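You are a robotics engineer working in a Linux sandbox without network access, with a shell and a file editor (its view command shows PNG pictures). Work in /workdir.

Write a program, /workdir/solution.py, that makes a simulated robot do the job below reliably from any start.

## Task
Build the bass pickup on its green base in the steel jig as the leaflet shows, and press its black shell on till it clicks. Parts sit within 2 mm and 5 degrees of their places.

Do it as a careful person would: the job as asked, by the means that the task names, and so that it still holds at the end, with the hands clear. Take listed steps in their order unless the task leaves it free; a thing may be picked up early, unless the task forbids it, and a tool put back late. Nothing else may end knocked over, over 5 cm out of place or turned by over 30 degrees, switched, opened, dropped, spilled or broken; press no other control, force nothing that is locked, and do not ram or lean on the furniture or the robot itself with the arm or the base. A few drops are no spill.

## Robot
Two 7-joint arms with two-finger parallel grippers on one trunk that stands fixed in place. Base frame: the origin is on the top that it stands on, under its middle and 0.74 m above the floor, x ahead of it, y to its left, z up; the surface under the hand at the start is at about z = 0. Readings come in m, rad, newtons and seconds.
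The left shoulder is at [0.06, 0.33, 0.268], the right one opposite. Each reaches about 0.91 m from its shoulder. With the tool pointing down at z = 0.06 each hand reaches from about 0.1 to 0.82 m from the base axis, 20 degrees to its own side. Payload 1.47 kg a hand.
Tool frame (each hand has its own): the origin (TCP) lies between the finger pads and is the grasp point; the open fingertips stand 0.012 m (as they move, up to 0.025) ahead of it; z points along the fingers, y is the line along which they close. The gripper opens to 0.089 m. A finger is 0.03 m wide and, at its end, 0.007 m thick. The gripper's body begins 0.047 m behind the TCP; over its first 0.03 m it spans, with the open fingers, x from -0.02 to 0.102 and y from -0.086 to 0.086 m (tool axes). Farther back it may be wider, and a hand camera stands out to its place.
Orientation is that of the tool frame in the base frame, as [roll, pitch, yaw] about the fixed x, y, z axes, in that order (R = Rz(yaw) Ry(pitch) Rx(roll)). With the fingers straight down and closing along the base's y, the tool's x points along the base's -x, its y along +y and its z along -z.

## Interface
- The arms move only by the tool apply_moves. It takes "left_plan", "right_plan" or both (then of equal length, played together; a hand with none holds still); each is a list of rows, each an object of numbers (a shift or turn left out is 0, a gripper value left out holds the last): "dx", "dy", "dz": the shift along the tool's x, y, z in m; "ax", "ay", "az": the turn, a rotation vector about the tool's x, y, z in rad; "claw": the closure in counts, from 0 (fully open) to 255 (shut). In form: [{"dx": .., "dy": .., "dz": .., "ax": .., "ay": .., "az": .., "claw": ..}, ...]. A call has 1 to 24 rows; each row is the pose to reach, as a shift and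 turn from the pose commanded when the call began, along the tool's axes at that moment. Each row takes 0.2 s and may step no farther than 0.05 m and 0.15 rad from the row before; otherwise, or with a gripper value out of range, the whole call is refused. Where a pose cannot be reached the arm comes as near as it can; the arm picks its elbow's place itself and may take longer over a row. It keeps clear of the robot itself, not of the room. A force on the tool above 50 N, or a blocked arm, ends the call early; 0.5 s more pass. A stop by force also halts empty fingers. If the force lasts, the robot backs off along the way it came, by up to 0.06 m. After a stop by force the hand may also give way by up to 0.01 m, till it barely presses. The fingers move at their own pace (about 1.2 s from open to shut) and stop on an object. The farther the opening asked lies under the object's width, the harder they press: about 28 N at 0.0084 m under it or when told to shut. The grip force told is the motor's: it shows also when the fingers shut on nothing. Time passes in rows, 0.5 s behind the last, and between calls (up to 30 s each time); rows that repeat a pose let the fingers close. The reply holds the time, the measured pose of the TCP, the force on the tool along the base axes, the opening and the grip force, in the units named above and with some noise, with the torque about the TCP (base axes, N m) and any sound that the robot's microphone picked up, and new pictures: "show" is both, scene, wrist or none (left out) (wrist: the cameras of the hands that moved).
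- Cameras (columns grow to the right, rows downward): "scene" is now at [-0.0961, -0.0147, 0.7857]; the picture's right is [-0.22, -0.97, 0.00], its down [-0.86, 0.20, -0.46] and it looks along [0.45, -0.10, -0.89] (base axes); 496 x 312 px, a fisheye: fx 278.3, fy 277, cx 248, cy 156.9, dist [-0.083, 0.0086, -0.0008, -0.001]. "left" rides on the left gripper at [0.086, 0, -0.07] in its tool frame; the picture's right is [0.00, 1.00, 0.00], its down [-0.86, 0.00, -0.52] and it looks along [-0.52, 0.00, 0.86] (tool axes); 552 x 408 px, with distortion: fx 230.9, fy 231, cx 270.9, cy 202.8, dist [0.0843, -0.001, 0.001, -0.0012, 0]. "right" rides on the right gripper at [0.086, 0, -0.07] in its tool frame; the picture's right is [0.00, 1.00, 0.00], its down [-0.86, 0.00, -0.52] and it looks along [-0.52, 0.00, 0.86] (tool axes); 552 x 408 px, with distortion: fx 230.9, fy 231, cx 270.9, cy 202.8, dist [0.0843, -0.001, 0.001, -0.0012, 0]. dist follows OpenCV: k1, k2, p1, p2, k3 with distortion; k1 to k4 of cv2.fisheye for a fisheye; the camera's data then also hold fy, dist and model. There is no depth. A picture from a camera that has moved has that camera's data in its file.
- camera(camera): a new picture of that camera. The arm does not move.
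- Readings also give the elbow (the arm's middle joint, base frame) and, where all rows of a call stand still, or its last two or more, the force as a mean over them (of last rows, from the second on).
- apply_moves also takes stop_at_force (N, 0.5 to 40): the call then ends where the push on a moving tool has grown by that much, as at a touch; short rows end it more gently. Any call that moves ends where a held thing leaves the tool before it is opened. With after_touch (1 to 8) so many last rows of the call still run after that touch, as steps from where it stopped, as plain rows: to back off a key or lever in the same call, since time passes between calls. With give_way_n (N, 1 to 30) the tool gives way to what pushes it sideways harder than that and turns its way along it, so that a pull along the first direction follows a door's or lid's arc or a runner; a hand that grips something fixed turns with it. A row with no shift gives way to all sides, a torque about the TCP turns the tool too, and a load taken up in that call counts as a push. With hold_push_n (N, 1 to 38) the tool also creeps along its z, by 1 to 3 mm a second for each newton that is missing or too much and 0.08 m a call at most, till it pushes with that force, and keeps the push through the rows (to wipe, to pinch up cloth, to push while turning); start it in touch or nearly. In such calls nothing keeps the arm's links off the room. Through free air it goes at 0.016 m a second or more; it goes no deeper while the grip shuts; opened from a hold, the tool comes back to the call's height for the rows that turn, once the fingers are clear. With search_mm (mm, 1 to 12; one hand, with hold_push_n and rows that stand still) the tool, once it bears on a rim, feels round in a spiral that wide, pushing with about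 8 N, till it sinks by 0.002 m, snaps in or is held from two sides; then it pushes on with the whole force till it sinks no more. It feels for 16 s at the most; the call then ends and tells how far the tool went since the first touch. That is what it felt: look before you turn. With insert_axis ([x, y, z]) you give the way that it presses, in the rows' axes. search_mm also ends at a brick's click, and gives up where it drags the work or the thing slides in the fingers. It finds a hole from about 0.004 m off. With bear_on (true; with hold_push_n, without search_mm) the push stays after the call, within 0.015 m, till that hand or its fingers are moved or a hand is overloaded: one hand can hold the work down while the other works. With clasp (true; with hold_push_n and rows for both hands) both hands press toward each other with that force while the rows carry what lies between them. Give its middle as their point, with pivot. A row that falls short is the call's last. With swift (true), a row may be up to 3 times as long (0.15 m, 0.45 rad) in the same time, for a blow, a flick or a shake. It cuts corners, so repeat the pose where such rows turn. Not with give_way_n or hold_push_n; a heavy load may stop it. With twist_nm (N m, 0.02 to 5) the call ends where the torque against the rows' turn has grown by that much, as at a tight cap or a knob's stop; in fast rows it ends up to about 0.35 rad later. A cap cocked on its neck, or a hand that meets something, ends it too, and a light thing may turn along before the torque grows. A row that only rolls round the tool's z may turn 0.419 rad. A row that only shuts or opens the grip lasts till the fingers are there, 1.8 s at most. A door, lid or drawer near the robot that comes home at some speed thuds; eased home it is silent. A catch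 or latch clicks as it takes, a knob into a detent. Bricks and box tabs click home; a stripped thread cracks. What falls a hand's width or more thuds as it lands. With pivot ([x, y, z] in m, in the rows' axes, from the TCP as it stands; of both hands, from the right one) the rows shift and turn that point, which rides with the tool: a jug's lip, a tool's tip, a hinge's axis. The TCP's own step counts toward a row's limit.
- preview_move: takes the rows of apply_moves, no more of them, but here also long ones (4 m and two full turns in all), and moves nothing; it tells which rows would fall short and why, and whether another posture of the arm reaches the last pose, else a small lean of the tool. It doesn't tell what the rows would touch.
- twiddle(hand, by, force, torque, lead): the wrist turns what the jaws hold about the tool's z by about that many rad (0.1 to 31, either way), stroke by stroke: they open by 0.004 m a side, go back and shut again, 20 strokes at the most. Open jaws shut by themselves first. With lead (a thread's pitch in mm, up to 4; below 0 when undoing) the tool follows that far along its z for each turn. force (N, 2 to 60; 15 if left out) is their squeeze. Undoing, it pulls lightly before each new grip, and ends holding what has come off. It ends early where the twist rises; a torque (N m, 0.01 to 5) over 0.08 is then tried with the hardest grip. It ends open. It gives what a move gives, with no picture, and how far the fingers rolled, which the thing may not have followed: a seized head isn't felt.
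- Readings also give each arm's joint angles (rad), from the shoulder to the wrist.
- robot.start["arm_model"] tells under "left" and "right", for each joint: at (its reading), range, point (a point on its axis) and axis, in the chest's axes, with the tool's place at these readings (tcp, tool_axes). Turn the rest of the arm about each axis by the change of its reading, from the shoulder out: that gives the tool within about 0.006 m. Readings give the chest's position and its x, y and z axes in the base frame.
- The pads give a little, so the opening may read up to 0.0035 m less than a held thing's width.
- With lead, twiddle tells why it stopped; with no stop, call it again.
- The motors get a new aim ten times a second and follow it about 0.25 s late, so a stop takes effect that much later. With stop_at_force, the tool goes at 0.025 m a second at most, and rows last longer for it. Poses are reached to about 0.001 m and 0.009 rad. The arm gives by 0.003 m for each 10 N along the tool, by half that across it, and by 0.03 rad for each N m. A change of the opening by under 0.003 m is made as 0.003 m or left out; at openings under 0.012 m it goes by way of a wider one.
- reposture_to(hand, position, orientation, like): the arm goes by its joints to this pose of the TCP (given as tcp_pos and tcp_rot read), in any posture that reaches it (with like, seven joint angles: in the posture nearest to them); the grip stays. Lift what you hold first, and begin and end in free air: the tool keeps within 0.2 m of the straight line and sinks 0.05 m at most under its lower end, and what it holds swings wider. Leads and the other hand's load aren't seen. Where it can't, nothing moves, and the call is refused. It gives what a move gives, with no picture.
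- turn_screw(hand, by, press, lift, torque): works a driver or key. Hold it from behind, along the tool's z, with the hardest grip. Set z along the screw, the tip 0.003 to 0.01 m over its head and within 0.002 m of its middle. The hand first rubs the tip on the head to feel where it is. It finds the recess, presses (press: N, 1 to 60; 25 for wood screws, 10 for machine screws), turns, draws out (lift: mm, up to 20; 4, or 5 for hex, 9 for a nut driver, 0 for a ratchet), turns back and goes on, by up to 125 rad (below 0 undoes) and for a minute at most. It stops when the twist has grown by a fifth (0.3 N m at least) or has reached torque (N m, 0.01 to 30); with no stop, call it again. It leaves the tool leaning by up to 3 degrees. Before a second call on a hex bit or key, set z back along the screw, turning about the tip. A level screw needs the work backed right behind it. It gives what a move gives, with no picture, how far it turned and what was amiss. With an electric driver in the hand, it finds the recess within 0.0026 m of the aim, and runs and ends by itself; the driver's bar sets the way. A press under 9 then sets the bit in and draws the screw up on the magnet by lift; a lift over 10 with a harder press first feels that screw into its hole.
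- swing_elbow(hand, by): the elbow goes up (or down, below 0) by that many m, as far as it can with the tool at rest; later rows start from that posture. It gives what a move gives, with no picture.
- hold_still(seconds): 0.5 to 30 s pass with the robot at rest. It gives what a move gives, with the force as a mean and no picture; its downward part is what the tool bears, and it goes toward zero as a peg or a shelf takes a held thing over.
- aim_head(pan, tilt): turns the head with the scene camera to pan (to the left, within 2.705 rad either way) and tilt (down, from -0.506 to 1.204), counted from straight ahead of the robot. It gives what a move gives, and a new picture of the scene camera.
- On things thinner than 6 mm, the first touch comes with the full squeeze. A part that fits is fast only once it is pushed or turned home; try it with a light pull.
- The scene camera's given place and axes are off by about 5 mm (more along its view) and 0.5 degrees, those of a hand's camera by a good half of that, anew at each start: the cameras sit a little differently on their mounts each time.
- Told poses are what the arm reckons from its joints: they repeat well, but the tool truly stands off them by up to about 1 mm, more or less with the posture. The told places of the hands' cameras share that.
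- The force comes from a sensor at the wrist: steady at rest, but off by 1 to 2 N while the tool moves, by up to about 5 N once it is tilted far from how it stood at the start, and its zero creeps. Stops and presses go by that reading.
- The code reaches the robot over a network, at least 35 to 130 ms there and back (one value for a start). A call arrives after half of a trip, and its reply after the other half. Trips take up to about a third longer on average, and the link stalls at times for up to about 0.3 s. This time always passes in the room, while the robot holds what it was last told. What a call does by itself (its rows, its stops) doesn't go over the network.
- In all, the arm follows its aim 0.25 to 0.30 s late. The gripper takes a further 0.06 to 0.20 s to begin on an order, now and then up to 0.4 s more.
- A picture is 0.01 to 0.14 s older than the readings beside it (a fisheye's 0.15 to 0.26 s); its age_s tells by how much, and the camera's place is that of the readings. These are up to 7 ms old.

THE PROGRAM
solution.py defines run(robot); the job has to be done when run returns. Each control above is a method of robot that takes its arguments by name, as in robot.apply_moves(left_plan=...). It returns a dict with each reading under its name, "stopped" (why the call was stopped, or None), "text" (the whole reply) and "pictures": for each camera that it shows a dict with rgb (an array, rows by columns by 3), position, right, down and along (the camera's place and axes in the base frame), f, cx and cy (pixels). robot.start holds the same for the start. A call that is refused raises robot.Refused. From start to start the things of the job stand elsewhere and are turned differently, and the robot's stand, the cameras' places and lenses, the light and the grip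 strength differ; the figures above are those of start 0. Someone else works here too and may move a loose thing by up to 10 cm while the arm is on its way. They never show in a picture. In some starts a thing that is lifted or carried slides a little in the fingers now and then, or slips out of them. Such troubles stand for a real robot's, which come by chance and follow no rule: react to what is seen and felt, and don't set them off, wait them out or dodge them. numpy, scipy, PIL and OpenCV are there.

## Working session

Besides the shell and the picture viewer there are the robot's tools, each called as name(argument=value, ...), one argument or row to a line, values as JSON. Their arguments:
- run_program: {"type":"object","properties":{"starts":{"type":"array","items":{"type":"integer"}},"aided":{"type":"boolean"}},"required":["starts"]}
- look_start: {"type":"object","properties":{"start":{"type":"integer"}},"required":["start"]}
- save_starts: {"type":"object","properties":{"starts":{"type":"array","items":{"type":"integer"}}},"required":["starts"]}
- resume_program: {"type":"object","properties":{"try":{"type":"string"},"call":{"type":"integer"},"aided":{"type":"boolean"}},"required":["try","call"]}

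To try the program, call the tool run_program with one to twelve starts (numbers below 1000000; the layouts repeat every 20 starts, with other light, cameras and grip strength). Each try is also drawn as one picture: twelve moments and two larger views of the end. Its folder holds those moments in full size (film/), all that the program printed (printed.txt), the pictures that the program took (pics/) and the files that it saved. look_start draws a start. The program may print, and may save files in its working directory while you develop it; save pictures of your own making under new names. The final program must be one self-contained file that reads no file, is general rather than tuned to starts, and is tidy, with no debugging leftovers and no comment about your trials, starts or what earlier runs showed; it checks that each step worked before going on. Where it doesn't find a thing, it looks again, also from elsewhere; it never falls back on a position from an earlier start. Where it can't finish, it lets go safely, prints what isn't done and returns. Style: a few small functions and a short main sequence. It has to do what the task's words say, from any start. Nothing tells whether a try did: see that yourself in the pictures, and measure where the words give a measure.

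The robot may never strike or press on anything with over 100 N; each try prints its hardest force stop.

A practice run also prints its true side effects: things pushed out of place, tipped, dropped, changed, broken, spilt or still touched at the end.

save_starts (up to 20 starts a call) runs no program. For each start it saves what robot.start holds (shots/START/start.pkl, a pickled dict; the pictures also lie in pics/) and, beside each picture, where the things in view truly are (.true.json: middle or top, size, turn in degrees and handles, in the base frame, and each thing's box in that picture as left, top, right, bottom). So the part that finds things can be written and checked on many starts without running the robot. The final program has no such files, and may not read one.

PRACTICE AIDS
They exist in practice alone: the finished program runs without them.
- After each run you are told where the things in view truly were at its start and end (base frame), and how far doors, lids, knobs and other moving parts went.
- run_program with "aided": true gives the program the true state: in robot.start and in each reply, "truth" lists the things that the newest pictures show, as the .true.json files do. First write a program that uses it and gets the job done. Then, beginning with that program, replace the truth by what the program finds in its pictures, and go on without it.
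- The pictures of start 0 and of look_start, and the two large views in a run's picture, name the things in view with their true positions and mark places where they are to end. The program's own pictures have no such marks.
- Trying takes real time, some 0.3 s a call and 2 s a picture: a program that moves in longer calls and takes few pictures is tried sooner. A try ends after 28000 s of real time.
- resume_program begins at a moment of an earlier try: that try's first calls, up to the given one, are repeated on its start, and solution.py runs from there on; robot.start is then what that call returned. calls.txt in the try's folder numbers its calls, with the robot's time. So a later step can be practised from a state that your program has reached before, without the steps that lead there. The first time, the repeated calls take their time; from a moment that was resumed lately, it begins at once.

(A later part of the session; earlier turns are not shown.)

```bash
cd /workdir; cat src/20_hand.py src/68_watch.py
```

```text
class Room:
    """What the arms must keep off: the head's post, the walls ahead and to the right, and the leaflets."""

    POST = np.array([[0, 0, .02, .055], [.055, .012, .097, .02], [.055, -.012, .097, .02], [.025, 0, .097, .032],
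                     *([-.012, 0, z, .028] for z in np.arange(.06, .7, .03))])

    def __init__(self):
        self.corner, self.leaflets = (0.6, -0.52), []

    def distance(self, points):
        """How far points are from all this; the leaflets slide at a touch, so they get a margin that grows with height."""
        gaps = [self.corner[0] - points[..., 0], points[..., 1] - self.corner[1], ball_gap(points, self.POST[:, :3], self.POST[:, 3])]
        for foot in self.leaflets:
            depth, side, height = np.moveaxis(carry(np.linalg.inv(foot), points), -1, 0)
            beyond = np.stack([0.454 * height - 0.891 * depth, np.abs(side) - 0.21, height - 0.265], -1)
            gaps.append(box_gap(beyond) - np.clip(0.15 * height, 0, 0.016))
        return np.min(gaps, 0)


def box_gap(beyond):
    """Distance from a box, below zero inside it, given how far points lie beyond each pair of its faces."""
    return np.linalg.norm(np.maximum(beyond, 0), axis=-1) + np.minimum(beyond.max(-1), 0)


def ball_gap(points, centres, radii):
    return (np.linalg.norm(points[..., None, :] - centres, axis=-1) - radii).min(-1)


CLEAR = 0.05  # what is carried at this height passes over everything on the table
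FOOT_MARGIN = 0.025  # the robot keeps its hand about this far off the arm's own foot
DETOURS = np.array([[-.08, 0, 0], [.08, 0, 0], [0, 0, .08], [.16, 0, .04], [-.12, 0, .1]])


class Hand:
    """One arm with its gripper and camera."""

    def __init__(self, robot, side):
        self.robot, self.side, self.chain = robot, side, Chain(robot.start, side)
        self.room = self.other = self.jig = self.load = None
        self.sense, self.clicked = 1 if side == "right" else -1, False
        self.mount, self.bias, self.trail = np.zeros(6), np.zeros(3), collections.deque(maxlen=8)
        self.read(robot.start)
        self.aim = self.pose

    def read(self, reply):
        side = self.side
        axes = Rotation.from_euler("xyz", reply[side + "_tcp_rot"]).as_matrix()
        self.pose = frame(reply[side + "_tcp_pos"] + self.bias, axes=axes)
        self.joints = np.array(reply[side + "_joint angles"])
        self.opening, self.force = reply[side + "_width"], np.array(reply[side + "_ft_force"])
        self.reply, self.clicked = reply, self.clicked or "heard: snap" in reply["text"]

    def look(self):
        """A picture from this hand. Its camera's told pose is finer than the tool's, so it is kept."""
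        view = View(self.robot.camera(camera=self.side)["pictures"][self.side], self.mount, self.opening)
        pose = view.told @ np.linalg.inv(CAMERA)
        drift = 0.3 * (pose[:3, 3] - self.pose[:3, 3])
        self.pose, self.bias, self.aim = pose, self.bias + drift, shifted(self.aim, drift)
        return view

    def clearance(self, q, opening):
        """The least gap between this arm and anything tall, for each posture."""
        centres, radii = self.chain.balls(q, opening, self.load)
        others, other_radii = self.other.chain.balls(self.other.joints[None], self.other.opening)
        gaps = np.minimum(self.room.distance(centres), ball_gap(centres, others[0], other_radii) - 0.01)
        wrist = len(ARM_BALLS) - 4
        own = radii[:7] + FOOT_MARGIN * (np.arange(7) < 3)
        gaps[:, wrist:] = np.minimum(gaps[:, wrist:], ball_gap(centres[:, wrist:], centres[:, None, :7], own))
        gaps[:, wrist:wrist + 4] = np.minimum(gaps[:, wrist:wrist + 4], centres[:, wrist:wrist + 4, 2] - 0.025)
        return (gaps - radii)[:, 4:].min(1)

    def options(self, goal, opening, below=None):
        """Postures for the goal, the best first, with their costs; below is a pose to go on to."""
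        q = self.chain.postures(goal)
        if not len(q):
            return q, np.zeros(0), np.zeros(0)
        gap, slack, agility = self.clearance(q, opening), self.chain.slack(q), 1
        if below is not None:
            lower, reached = self.chain.solve(q, below, 6)
            gap = np.where(reached, np.minimum(gap, self.clearance(lower, opening)), -1)
            slack, agility = np.minimum(slack, self.chain.slack(lower)), self.chain.agility(lower)
        cost = (100 * np.maximum(0.04 - gap, 0) + 8 * np.maximum(0.25 - slack, 0) + 25 * np.maximum(0.06 - agility, 0)
                + np.abs(q[:, 4]) + 0.1 * np.abs(q[:, 2]) + 0.15 * np.abs(q - self.joints)[:, :3].max(1))
        order = [i for i in np.argsort(cost) if slack[i] > 0.04 and gap[i] > -0.005]
        return q[order], cost[order], gap[order]

    def route(self, goal, posture, via):
        """Postures along straight lines through via to the goal."""
        corners = np.array([self.pose[:3, 3], *via, goal[:3, 3]])
        along = np.r_[0, np.cumsum(np.linalg.norm(np.diff(corners, axis=0), axis=1) + 1e-6)]
        share = np.linspace(0, 1, 25)
        q = self.joints + np.outer(share, posture - self.joints)
        poses = self.chain.tools(q)
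        poses[:, :3, 3] = np.transpose([np.interp(share * along[-1], along, c) for c in corners.T])
        q, reached = self.chain.solve(q, poses, 6)
        return q if reached.all() and self.chain.slack(q).min() > 0.02 else None

    def legs(self, route):
        """The fewest stops on a route between which the joints can go straight, and the gap kept."""
        points, tools, gap = self.extremes(), self.chain.tools(route), self.clearance(route, self.opening).min()
        floor = min(carry(tool, points)[:, 2].min() for tool in tools[[0, -1]]) - 0.005
        for count in (1, 2, 3, 4, 6, 12):
            stops = np.arange(0, len(route), (len(route) - 1) // count)
            q = np.transpose([np.interp(np.arange(len(route)), stops, joint) for joint in route[stops].T])
            swept, kept = self.chain.tools(q), self.clearance(q, self.opening).min()
            high = (swept[:, 2, :3] @ points.T + swept[:, 2, 3:]).min() > floor
            if high and np.abs(swept - tools)[:, :3, 3].max() < 0.08 and kept > gap - 0.01:
                break
        return route[stops[1:]], kept if high else -1

    def ways(self, goal, below):
        """Stops on ways to the goal: first those that keep well clear of the room, then the tight ones."""
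        postures, _, gaps = self.options(goal, self.opening, below)
        here = self.clearance(self.joints[None], self.opening)[0]
        middle, tight = (self.pose[:3, 3] + goal[:3, 3]) / 2, []
        for via in [[], *([middle + way] for way in DETOURS)]:
            for posture, end in list(zip(postures, gaps))[:16:2]:
                route = self.route(goal, posture, via)
                if route is not None:
                    stops, gap = self.legs(route)
                    if gap > min(0.02, here - 0.003, end - 0.003):
                        yield stops
                    elif gap > min(0.003, here - 0.003):
                        tight.append((gap, stops))
        yield from (stops for _, stops in sorted(tight, key=lambda way: -way[0]))
        share, chance = np.linspace(0, 1, 25)[:, None], np.random.default_rng(0)
        for size, posture in itertools.product(np.linspace(0, 0.8, 40), postures[:16:4]):
            route = self.joints + share * (posture - self.joints) + np.sin(np.pi * share) * chance.normal(0, size, 7)
            stops, gap = self.legs(route)
            if gap > min(0.015, here - 0.003, gaps[0] - 0.003) and self.chain.slack(stops).min() > 0.02:
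                yield stops

    def travel(self, goal, below=None):
        """Go through free air to the goal, in a posture from which the pose below is in reach too; if need be, from higher up."""
        if len(self.options(goal, self.opening, below)[0]):
            if self.attempt(goal, below):
                return
            note("  SETBACK", self.side, self.pose, goal)
            if self.rise(2 * CLEAR) and self.attempt(goal, below):
                return
        raise Trouble(f"the {self.side} hand has no free way to {goal[:3, 3].round(3)}")

    def attempt(self, goal, below):
        """Offer the robot the best ways to the goal; tells if it went one. Where there is none, an empty hand backs out."""
        refusals = 0
        while refusals < 8:
            stops = next(itertools.islice(self.ways(goal, below), refusals, None), None)
            try:
                if stops is not None:
                    self.follow(stops, goal)
                    return True
                if self.load or refusals or not self.trail:
                    break
                note("  RETRACE", self.side, self.pose, goal)
                self.reposture(*self.trail.pop())
            except self.robot.Refused:
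                refusals += 1
        return False

    def follow(self, stops, goal):
        for posture, pose in zip(stops, [*self.chain.tools(stops)[:-1], goal]):
            back = self.joints, self.pose
            if self.reposture(posture, pose):
                self.reposture(*back)
                raise Trouble(f"the {self.side} arm met something on its way")
            self.trail.append(back)

    def reposture(self, posture, pose):
        self.read(self.robot.reposture_to(
            hand=self.side, position=(pose[:3, 3] - self.bias).tolist(), like=posture.tolist(),
            orientation=Rotation.from_matrix(pose[:3, :3]).as_euler("xyz").tolist()))
        return self.arrive(pose)

    def arrive(self, goal):
        """Take note of where a move ended and that the load is still there; tells if it ended early."""
        stopped = self.reply["stopped"] or ""
        self.aim = self.pose if stopped else goal
        if self.load and (self.opening < 5 * MM or "left the tool" in stopped):
            note("  opening", self.opening * 1000, self.pose, stopped[:40])
            lost, self.load = self.load, None
            raise Slip(f"the {lost.kind.name} is not in the fingers")
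        return bool(stopped)

    def peer(self, spot, height, yaws=np.arange(12) * np.pi / 6, lean=0.0):
        """A picture of a spot on the table, from as nearly over it as the camera can get."""
        plans = []
        for slant in (0.3, 0.55, 0.8):
            for yaw in yaws:
                tool = downward([0, 0, 0], yaw, lean)
                eye = carry(frame([*spot[:2], height], yaw), [(slant - 0.6 * lean) * height, 0, 0])
                goal = shifted(tool, eye - carry(tool, CAMERA[:3, 3]))
                costs = self.options(goal, FULL_OPENING)[1]
                if len(costs):
                    plans.append((costs[0] + 3 * slant + 0.1 * abs(wrapped(yaw - heading(self.pose))), goal))
            if plans and min(cost for cost, _ in plans) < 3 * slant + 1:
                break
        for _, goal in sorted(plans, key=lambda plan: plan[0])[:4]:
            with contextlib.suppress(Trouble):
                self.travel(goal)
                self.grip(FULL_OPENING)
                return [self.look()]
        return []

    def rows(self, goal, pace=0.02, rest=0):
        step = step_between(self.aim, goal)
        count = int(min(24 - rest, 1 + max(np.linalg.norm(step[:3]) / pace, np.linalg.norm(step[3:]) / 0.12)))
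        shares = [*np.linspace(0, 1, count + 1)[1:], *[1] * rest]
        return [dict(zip(("dx", "dy", "dz", "ax", "ay", "az"), (step * share).tolist())) for share in shares]

    def reaches(self, goal):
        return "would fall short" not in self.robot.preview_move(**{self.side + "_plan": self.rows(goal)})["text"]

    def move(self, goal, pace=0.02, opening=None, rest=0, **manner):
        """Go straight to a near pose, pace metres a row; tells if the move was stopped."""
        rows = self.rows(goal, pace, rest)
        if opening is not None:
            rows = [dict(row, claw=255 * (1 - opening / FULL_OPENING)) for row in rows]
        self.read(self.robot.apply_moves(**{self.side + "_plan": rows}, **manner))
        return self.arrive(goal)

    def grip(self, opening):
        if abs(opening - self.opening) > 2 * MM:
            self.move(self.aim, opening=opening)

    def rise(self, height=CLEAR):
        """Go straight up till the fingertips and the load are at least this high; tells if they were lower."""
        climb = height - carry(self.pose, self.extremes())[:, 2].min()
        if climb > MM:
            self.move(shifted(self.aim, climb * UP), pace=0.01)
        return climb > MM

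    def extremes(self):
        return np.r_[finger_points(self.opening), BODY, self.load.corners() if self.load else BODY]

    def release(self, play):
        self.load = None
        self.grip(min(self.opening + play, FULL_OPENING))
        self.rise()

    def touch(self, spot, yaw, opening=0.0, force=4):
        """Lower the fingertips on a spot till they push with this force; gives how far above it they do."""
        pose = downward(spot + tip_reach(opening) * UP, yaw)
        self.travel(shifted(pose, (CLEAR - spot[2]) * UP), pose)
        self.move(self.aim, opening=opening, rest=1 + int(abs(opening - self.opening) / 0.015))
        self.move(shifted(pose, -(3 + 0.35 * force) * MM * UP), pace=2 * MM, stop_at_force=force)
        return (self.pose - pose)[2, 3]

    def wiggle(self, size):
        """Rub to and fro under a light push, so that a part under the fingertips finds its seat."""
        path = [(0, 0), (1, 0), (0, 0), (-1, 0), (0, 0), (0, 0.6), (0, 0), (0, -0.6), (0, 0)]
        rows = [dict(dx=size * x, dy=size * y) for x, y in path for _ in range(2)]
        self.read(self.robot.apply_moves(**{self.side + "_plan": rows}, hold_push_n=5, stop_at_force=20))
        self.aim = self.pose


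# ---------------------------------------------------------------- watching the jig

STATIONS = ((0, 0.04), (-np.pi / 2, 0.01), (-np.pi, 0.04))  # the right hand's turn and its step back from the jig's middle
CHANGED = np.array([0.15, 0.06, 0.06, 1], np.float32)  # changes of the tones that tell of another thing


def difference(before, now, jig):
    """A view like the later one whose only tone is how surely each pixel has changed, leaving out shadows on colour."""
    marks = carry(jig, list(itertools.product((-.058, .058), (-.02, .02), [PLATE_TOP])))
    warp = cv2.getPerspectiveTransform(*(view.project(marks + 0.008 * UP).astype(np.float32) for view in (before, now)))
    old = cv2.warpPerspective(before.tones, warp, now.rgb.shape[1::-1], borderValue=[np.nan] * 4)
    new, near = now.tones - np.nanmedian(now.tones - old, (0, 1)), np.ones((3, 3))
    rise, fall = np.clip([new - cv2.dilate(old, near), cv2.erode(old, near) - new], 0, 1)
    steel = np.nanmedian(before.sample(before.project(marks[None])), (0, 1))
    fall[..., LIGHT] *= np.abs(new - steel)[..., [GREEN, WARM]].sum(-1) < 0.09
    view = copy.copy(now)
    view.tones = cv2.GaussianBlur(np.clip((np.maximum(rise, fall) / CHANGED).max(-1) - 0.4, 0, 1), (0, 0), 1)
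    return view


class Watch:
    """Tells what has come onto the jig since its pictures were last kept."""

    def __init__(self, bench):
        self.bench, self.hand = bench, bench.hands[0]
        self.kept, self.views, self.changes = {}, {}, []

    def look(self):
        self.bench.park(self.hand.other)
        self.views = {}
        for station in STATIONS:
            with contextlib.suppress(Trouble):
                self.views[station] = self.bench.overlook(self.hand, *station)
        if not self.views:
            raise DeadEnd("the jig cannot be seen")
        self.changes = [difference(self.kept[at], view, self.hand.jig) for at, view in self.views.items() if at in self.kept]

    def keep(self):
        self.kept = self.views

    def changed(self, points):
        """For each view and each row of points: the share of them at which it has changed."""
        shares = np.array([view.sample(view.project(points)) for view in self.changes])
        return np.where(np.isnan(shares), 0.3, shares).mean(-1)

    def shows(self, thing):
        """How surely a thing's top has come to be where it is said to be."""
        top = np.array(list(itertools.product(np.linspace(-.3, .3, 9), np.linspace(-.3, .3, 5), [1]))) * thing.kind.size
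        return self.changed(carry(thing.pose, top)[None]).mean()

    def fits(self, thing):
        """The share of a thing's edges that are seen just where it is said to be."""
        spread = [.001, .001, .001, .02, .02, .01]
        return fit(thing.kind.outline, list(self.views.values()), thing.pose, spread, reaches=(4, 2, 1.5))[1]

    def rate(self, kind, trials):
        """How much of the change a part would explain at each of these places and turns, from 1 down.
        Of a standing pole piece only the top shows, as its side mirrors what is round it."""
        middles, axes = trials[:, :3], Rotation.from_euler("xyz", trials[:, 3:]).as_matrix()
        sights = [unit(view.camera[:3, 3] - middles) for view in self.changes]
        faces, shown = kind.size.prod() / kind.size, kind.inside
        areas = np.array([np.abs(np.einsum("nab,na->nb", axes, sight)) @ faces for sight in sights]) / faces[2]
        if kind is POLE:
            areas, shown = 0.7, shown * [0.8, 0.9, 0] + UP * kind.size[2] / 2
        gain = areas * (self.changed(shown @ axes.mT + middles[:, None]) - 0.3)
        return gain.mean(0) - self.bench.strain(kind, middles, axes)

    def explain(self, kind):
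        """A part of this kind, lying anyhow on or by the jig, that best explains the change."""
        chance = np.random.default_rng(0)
        reach = JIG.size[1::-1] / 2 + kind.size[0] / 2
        ranges = np.array([*reach, .028, 0.8 * (kind in (COIL, SHELL)), {POLE: 0, LYING_POLE: 1.2}.get(kind, 0.6), np.pi])
        middle = np.r_[self.hand.jig[:2, 3], 0.03, 0, 0, 0]
        trials = middle + chance.uniform(-1, 1, (10000, 6)) * ranges
        for spread in np.geomspace(0.25, 0.015, 16):
            scores = self.rate(kind, trials)
            best = trials[np.argsort(-scores)[:80]]
            steps = chance.normal(0, spread, (1000, 6)) * [.04, .04, .03, 1, 1.5, 2]
            trials = np.r_[best, np.clip(chance.choice(best, 1000) + steps, middle - ranges, middle + ranges)]
        pose = frame(best[0, :3], axes=Rotation.from_euler("xyz", best[0, 3:]).as_matrix())
        guess = Thing(kind, pose @ frame(-UP * kind.size[2] / 2), scores.max())
        return self.settle(guess) if kind in (COIL, SHELL) else guess

    def settle(self, guess):
        """A coil or shell as its outline shows it, near a guess; the guess itself if no new outline fits there."""
        views, spread = list(self.views.values()), [.005, .005, .005, .2, .2, .1]
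        starts = [stepped(guess.pose, np.r_[0, 0, rise, roll, 0, 0]) for rise in (-.008, 0, .008) for roll in (-.3, 0, .3)]
        fits = [fit(guess.kind.outline, views, start, spread, reaches=(20, 14, 9, 6, 4, 2, 1.5)) for start in starts]
        pose, met, _ = max(fits, key=lambda result: result[1])
        thing = Thing(guess.kind, pose, guess.score)
        return thing if met > 0.55 and self.shows(thing) > 0.5 else guess

    def stray(self, kind):
        """A part of this kind that has fallen on the jig, if there is one."""
        for _ in range(3):
            stray = max(map(self.explain, (POLE, LYING_POLE) if kind is POLE else [kind]), key=lambda thing: thing.score)
            note("  stray", stray.kind.name, stray.pose, stray.score, true=(stray.kind, stray.pose))
            if stray.score < (0.2 if kind is POLE else 0.3):
                return None
            if stray.overlaps(self.bench.fixed[0]) and len(self.bench.tried_on(stray)) < 6:
                return stray
            for view in self.changes:
                view.hide(stray.corners(2 * MM))
        return None
```

```bash
cd /workdir; cat src/70_build.py src/65_pick.py
```

```text
# ---------------------------------------------------------------- building

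class Step:
    """A part's place on the base, the height at which it meets its guide, and that of what is under the fingers; in mm."""

    def __init__(self, kind, place, rim, floor):
        self.kind, self.place, self.rim, self.floor = kind, np.array(place) * MM, rim * MM, floor * MM


STEPS = [Step(KEEPER, (0, -12, 14.5), 17.5, 17.5), Step(KEEPER, (0, 12, 14.5), 17.5, 17.5),
         Step(FERRITE, (0, 0, 14.5), 17.5, 21.5),
         Step(COIL, (0, -12, 21.5), 34, 21.5), Step(COIL, (0, 12, 21.5), 34, 21.5),
         *(Step(POLE, (x, y, 21.5), 33.5, 33.5) for x, y in HOLES),
         Step(SHELL, (0, 0, 14.5), 38, 14.5)]
SHELL_SPAN = 0.038  # at this opening the fingertips bear on the shell beside its holes


class Work:
    """The pickup so far, and how its base lies in the jig."""

    def __init__(self):
        self.done, self.play = [], np.eye(4)

    def left(self):
        return [step for step in STEPS if step not in self.done]

    def floor(self, step):
        """The height of what is under the fingers as they put a part in."""
        return step.floor + COIL.size[2] * (step.kind is COIL and self.done[-1].kind is COIL)

    def outline(self):
        outline = base_outline(bare=not self.done)
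        for step in STEPS:
            if step.kind is COIL:
                outline.join(*(COIL.outline, step.place) if step in self.done else [pins_outline(step.place[1] / MM)])
        return outline

    def measure(self, hand, views):
        base, met, _ = fit(self.outline(), views, hand.jig @ self.play, [.001, .001, .0001, .0001, .0001, .01], reaches=(4, 2, 1.5))
        note("  base", np.linalg.inv(hand.jig) @ base, met, true=(JIG, base))
        if met > 0.25:
            self.play = np.linalg.inv(hand.jig) @ base

    def seated(self, hand, step):
        """The step's part where it belongs, as this hand reckons and facing the way that it works."""
        return Thing(step.kind, hand.jig @ self.play @ frame(step.place, (hand.sense + 1) * np.pi / 2))


def measure_load(hand, view):
    load = hand.load
    pose, met, _ = fit(load.kind.over_base, [view], hand.pose @ load.pose, [.002, .0002, .001, .002, .03, .005])
    note("  load", np.linalg.inv(hand.pose @ load.pose) @ pose, met, true=(load.kind, hand.pose @ load.pose))
    if met > 0.35:
        load.pose = np.linalg.inv(hand.pose) @ pose
    elif met < 0.2 and load.kind in (COIL, SHELL):
        raise Trouble(f"the {load.kind.name} has shifted in the fingers")


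def insert(hand, work, step):
    """Carry the held part over its place, lower it in and let go."""
    def tool(height):
        return shifted(work.seated(hand, step).pose @ np.linalg.inv(hand.load.pose), (height - step.place[2]) * UP)

    def foot():
        return (np.linalg.inv(hand.jig) @ hand.pose @ hand.load.pose)[2, 3]

    hand.travel(tool(CLEAR), tool(step.place[2]))
    view = hand.look()
    measure_load(hand, view)
    view.hide(Thing(step.kind, hand.pose @ hand.load.pose).corners(MM))
    work.measure(hand, [view])
    above = step.rim + 2.5 * MM
    hand.move(shifted(tool(above), (hand.aim - hand.pose)[:3, 3] / 2), pace=0.005, stop_at_force=4)
    for _ in range(4):
        hand.look()
        miss = (tool(above) - hand.pose)[:3, 3] * [1, 1, 0]
        note("  miss", miss * 1000, true=(step.kind, work.seated(hand, step).pose))
        if np.abs(miss).max() < 0.55 * MM:
            break
        hand.move(shifted(hand.aim, 0.8 * miss))
    tips = carry(np.linalg.inv(hand.load.pose), finger_points(hand.opening))[:, 2].min()
    lowest = max(step.place[2], work.floor(step) - tips)
    hand.move(shifted(hand.aim, (lowest - 3 * MM - foot()) * UP), pace=1.5 * MM, stop_at_force=4)
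    note("  in", foot() * 1000, lowest * 1000, hand.force, bool(hand.reply["stopped"]))
    if foot() > lowest + 1.5 * MM:
        hand.move(hand.aim, rest=2, hold_push_n=8, search_mm=3, insert_axis=(-hand.aim[2, :3]).tolist())
        hand.aim = hand.pose
        note("  search", foot() * 1000, (hand.pose - tool(above))[:2, 3] * 1000, hand.force, (hand.reply["stopped"] or "")[:60])
    if foot() > lowest + np.clip((step.rim - lowest) / 2, 2.5 * MM, 6 * MM):
        raise Trouble(f"the {step.kind.name} does not go in")
    hand.release(7 * MM)


def feel(hand, part, opening=0.0, force=4):
    """How far above its place the top of a part is felt."""
    return hand.touch(part.top(), heading(part.pose), opening, force)


def accept(bench, watch, work, kind):
    """See and feel whether a new part of this kind is in a seat, and rub it in if it nearly is."""
    hand = watch.hand
    for rubbed, size in enumerate((3, 5, 2, 7, 0)):
        leeway = (2.5 if kind is SHELL else 0.8) * MM + 0.15 * MM * rubbed
        watch.look()
        step = max((step for step in work.left() if step.kind is kind), key=lambda step: watch.shows(work.seated(hand, step)))
        part = work.seated(hand, step)
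        note("  shows", STEPS.index(step), watch.shows(part), true=(kind, part.pose))
        if watch.shows(part) < 0.5 or kind is SHELL and tilt(watch.settle(part).pose) > 0.17:
            return False
        height = feel(hand, part)
        if leeway < height < 4 * MM and size:
            hand.wiggle(size * MM)
        hand.rise()
        if -2 * MM < height <= leeway and (kind is not COIL or watch.fits(part) > 0.35):
            work.done.append(step)
            bench.fixed.append(part)
            work.measure(hand, list(watch.views.values()))
            watch.keep()
            return True
        if not leeway < height < 4 * MM:
            break
    watch.look()
    return False


def let_go(bench):
    """Set down what the working hand still holds, on a free spot or else where it is, and lift the hand clear."""
    hand = min(bench.hands, key=lambda hand: hand.pose[2, 3])
    with contextlib.suppress(Trouble, Slip):
        if hand.load:
            put_down(bench, hand)
    with contextlib.suppress(Slip):
        if hand.load:
            hand.move(shifted(hand.aim, -hand.pose[2, 3] * UP), pace=0.005, stop_at_force=3)
    bench.last_loss = hand.pose[:3, 3] * [1, 1, 0]
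    hand.release(PLAY)


def add_part(bench, watch, work):
    """Put the next part in; whatever goes wrong, see what became of it and go on from there."""
    step, stray = work.left()[0], None
    kinds = step.kind, FALLEN[step.kind]
    note("STEP", STEPS.index(step), step.kind.name, state=(bench, work))
    for _ in range(20):
        try:
            if stray:
                clear_away(bench, stray)
            else:
                insert(pick(bench, kinds), work, step)
        except (Trouble, Slip) as trouble:
            print(trouble)
            let_go(bench)
            note("  lost", look=bench, kind=step.kind)
        if accept(bench, watch, work, step.kind):
            return
        stray = watch.stray(step.kind)
        if not stray:
            hand = bench.hands[int(bench.last_loss[1] > 0)]
            bench.park(hand.other)
            bench.look_round(hand, bench.last_loss, kinds)
    raise DeadEnd(f"the {step.kind.name} could not be put in")


def press_shell(bench, work):
    """Press the shell down till it has clicked and stays down."""
    hand = bench.hands[0]
    shell = work.seated(hand, STEPS[-1])
    loose = feel(hand, shell, SHELL_SPAN)
    for force in (24, 30, 36):
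        hand.rise()
        feel(hand, shell, SHELL_SPAN, force)
        hand.rise()
        height = feel(hand, shell, SHELL_SPAN)
        if height < (max(0.9 * MM, loose - 0.6 * MM) if hand.clicked or hand.other.clicked else 0.4 * MM):
            hand.rise()
            return
    raise DeadEnd("the shell did not click")


def run(robot):
    bench, work = Bench(robot), Work()
    watch = Watch(bench)
    try:
        bench.get_bearings()
        watch.look()
        watch.keep()
        while work.left():
            add_part(bench, watch, work)
        press_shell(bench, work)
    except (DeadEnd, Trouble, Slip) as trouble:
        print(f"{trouble}; not done:", *(step.kind.name + "," for step in work.left()), "pressing the shell home")
        let_go(bench)
    for hand in bench.hands:
        with contextlib.suppress(Trouble):
            bench.park(hand)


def close_looks(hand, spot, yaw):
    """Two looks at a spot, at different slants, as bright steel may mirror the dark hand."""
    yield hand.peer(spot, 0.15, [yaw]) or hand.peer(spot, 0.15) or hand.peer(spot, 0.22, lean=0.35)
    yield hand.peer(spot, 0.18, lean=0.35)


def close_in(bench, kinds):
    """Go to a thing of these kinds and see it from above; gives the hand, the thing and the view."""
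    for thing in bench.candidates(kinds):
        spot = thing.pose[:3, 3]
        for hand, grip in itertools.islice(ranked_grips(bench, bench.hands, thing), 1):
            bench.park(hand.other)
            for views in close_looks(hand, spot, heading(thing.pose) + grip.turned):
                for new in filter(thing.matches, bench.revise(views, spot, 0.06, [(thing.kind, spot[2])])):
                    return hand, new, views
            print(f"the {thing.kind.name} is no longer at {spot.round(3)}")
            bench.forget(thing)
            bench.look_round(hand, spot, kinds)
    raise DeadEnd(f"no {kinds[0].name} was found within reach")


def hover(bench, hand, thing):
    """Bring the open fingers close over a thing; gives the grip that they are set for."""
    for _, grip in itertools.islice(ranked_grips(bench, [hand], thing), 6):
        note("pick", thing.kind.name, hand.side, thing.pose, thing.score, np.degrees(grip.turned), grip.shallow, grip.offset * 1000, grip.lean)
        bench.tries.append((copy.copy(thing), hand, grip))
        pose = grip.pose(thing)
        hand.rise()
        hand.grip(grip.opening(thing.kind))
        with contextlib.suppress(Trouble):
            hand.travel(shifted(pose, CLEAR * UP), pose)
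            if hand.reaches(pose):
                hand.move(grip.pose(thing, 0.022), pace=0.005, stop_at_force=4)
                return grip
    raise Trouble(f"the {hand.side} hand cannot get at the {thing.kind.name}")


def locate(bench, thing, views):
    """Fit a thing to the views, lying flat or else, if others bear it, higher, lower or tilted; tells if it is there."""
    def trial(pose, spread):
        pose, met, _ = fit(kind.outline, views, pose, np.array(spread))
        met = min(met, fit(kind.outline, views[-1:], pose, np.array(spread) / 4, reaches=(2,))[1])
        return met - bench.strain_of(Thing(kind, pose)), met, pose

    kind, turning = thing.kind, .0001 if thing.kind is POLE else .05
    trials = [trial(thing.pose, [.003, .003, .00005 if kind in (FERRITE, LYING_POLE) else .001, .002, .002, turning])]
    if (trials[0][0] < 0.5 or len(bench.tried_on(thing)) > 1) and any(map(thing.overlaps, bench.others(thing))):
        sight = views[0].camera[:3, 3] - thing.middle()
        rolls, pitches = (0, -.25, .25)[:1 + 2 * (kind in (COIL, SHELL))], (0, -.15, .15, -.33, .33)[:1 if kind.small else 5]
        for rise, roll, pitch in itertools.product(np.arange(-12, 13, 4) * MM, rolls, pitches):
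            start = stepped(shifted(thing.pose, rise * sight / sight[2]), np.r_[0, 0, 0, roll, pitch, 0])
            if Thing(kind, start).corners()[:, 2].min() > -4 * MM:
                score, met, pose = trial(start, [.003, .003, .002, .1 * (len(rolls) > 1), .1 * (len(pitches) > 1), turning])
                trials.append((score - 0.08, met, pose))
    _, met, thing.pose = max(trials, key=lambda result: result[0])
    note("  fit", thing.pose, met, len(trials), true=(kind, thing.pose))
    return met > 0.15 or kind is LYING_POLE


def aim_at(bench, hand, thing, views):
    """Hover over a thing that the views show and find just how it lies; gives the grip."""
    for _ in range(2):
        grip, guess = hover(bench, hand, thing), thing.pose
        if not locate(bench, thing, views + [hand.look()]):
            raise Trouble(f"the {thing.kind.name} is no longer under the hand")
        if abs(thing.pose[2, 3] - guess[2, 3]) < 3 * MM and abs(tilt(thing.pose) - tilt(guess)) < 0.1:
            break
    return grip


def take(hand, thing, grip, deeper=0.0):
    """Lower the fingers round a thing, shut them and lift it."""
    pose = grip.pose(thing)
    hand.move(grip.pose(thing, 0.018))
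    touched = hand.move(grip.pose(thing, -deeper), pace=0.004, stop_at_force=4)
    hand.look()
    note("  down", (hand.pose - pose)[:3, 3] * 1000, hand.force, bool(hand.reply["stopped"]))
    if (hand.pose - pose)[2, 3] > deeper + min(thing.kind.depth * (1 - grip.shallow) - MM, 5 * MM):
        raise Trouble(f"the fingers met something beside the {thing.kind.name}")
    if touched:
        hand.move(shifted(hand.aim, 0.3 * MM * UP))
    hand.grip(0)
    if hand.opening < 5 * MM:
        raise Trouble(f"the fingers missed the {thing.kind.name}")
    if thing.kind.size[1] < NARROW and np.abs(thing.kind.size - hand.opening).min() > 2 * MM:
        raise Trouble(f"the fingers are not shut on the {thing.kind.name} alone")
    hand.load = held(hand, thing, grip)
    hand.rise()


def resting_place(bench, hand):
    """The load as it would lie on a free part of the table, fit to be taken up again, and the tool's pose for that."""
    def roomy(pose):
        return any(hand.options(shifted(pose, CLEAR * UP), hand.opening, pose)[1] < limit)

    points = np.r_[finger_points(hand.opening + PLAY), BODY, hand.load.corners()]
    kind, stance = TIPPED.get(hand.load.kind, (hand.load.kind, np.eye(4)))
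    yaws = heading(hand.pose @ hand.load.pose) + np.radians([0, 45, -45, 90, -90, 135, -135, 180])
    for limit, spot, yaw in itertools.product((2.65, 4), bench.free_spots(hand.pose[:3, 3])[:80:4], yaws):
        rest = Thing(kind, frame(spot, yaw))
        pose = rest.pose @ stance @ np.linalg.inv(hand.load.pose)
        gap = min(other.distance(np.r_[carry(pose, points), rest.corners()]).min() for other in bench.others(rest))
        if gap > 0.01 and not bench.tried_on(rest) and roomy(pose):
            for _, grip in itertools.islice(ranked_grips(bench, [hand], rest), 1):
                if grip.lean == STEEP * (rest.kind in UPRIGHT) and roomy(grip.pose(rest)):
                    return rest, pose
    raise Trouble(f"there is no room to put the {hand.load.kind.name} down")


def put_down(bench, hand):
    """Set the held thing on a free part of the table."""
    for _ in range(4):
        hand.rise()
        rest, pose = resting_place(bench, hand)
        with contextlib.suppress(Trouble):
            hand.travel(shifted(pose, (CLEAR + 0.01) * UP), pose)
            hand.move(shifted(pose, -8 * MM * UP), pace=3 * MM, stop_at_force=3)
            note("  put", rest.pose, (hand.pose - pose)[:3, 3] * 1000, hand.force, hand.opening * 1000)
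            if carry(hand.pose, hand.extremes())[:, 2].min() < 13 * MM:
                hand.release(PLAY)
                bench.last_loss = rest.pose[:3, 3]
                return bench.things.append(rest)
        bench.things.append(Thing(OBSTACLE, rest.pose))
    raise Trouble(f"the {hand.load.kind.name} could not be put down")


def pick(bench, kinds):
    """Take up a thing of the first of these kinds, setting it straight first if need be; gives the hand that holds it."""
    for _ in range(5):
        hand, thing, views = close_in(bench, kinds)
        bench.forget(thing)
        bench.last_loss = thing.pose[:3, 3]
        deeper = min(len(bench.tried_on(thing)), 3) * (3 if thing.pose[2, 3] > 3 * MM else 0.5) * MM
        thing.pose = shifted(thing.pose, hand.jig[2, 3] * UP)
        grip = aim_at(bench, hand, thing, views)
        take(hand, thing, grip, deeper)
        square = tilt(thing.pose) < 0.06 and grip.lean <= 0 and abs(hand.opening - kinds[0].size[1]) < 1.2 * MM
        if square and deeper < 2 * MM and hand.load.kind is kinds[0]:
            return hand
        put_down(bench, hand)
    raise Trouble(f"the {kinds[0].name} does not come to lie straight")


def drag(hand, stray):
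    """Slide a part on the jig lengthwise outward, under the fingertips."""
    along = stray.pose[:3, 0]
    outward = along * [1, 1, 0] * np.sign(along @ ((stray.middle() - hand.jig[:3, 3]) * [1, 1, 0] + 0.1 * UP))
    if abs(hand.touch(stray.top(), heading(stray.pose) % np.pi)) < 5 * MM:
        hand.move(shifted(hand.aim, 0.6 * stray.kind.size[0] * outward), pace=2 * MM, hold_push_n=4, stop_at_force=12)
        hand.aim = hand.pose
    hand.rise()


def clear_away(bench, stray):
    """Take a part that has fallen on the jig off it; shift it if the fingers cannot get hold of it."""
    hand, _ = next(ranked_grips(bench, bench.hands, stray), (None, None))
    if hand and len(bench.tried_on(stray)) % 3 < 2:
        bench.park(hand.other)
        take(hand, stray, hover(bench, hand, stray), deeper=2 * MM)
        put_down(bench, hand)
    else:
        bench.tries.append((stray, None, None))
        drag(bench.hands[0], stray)
```

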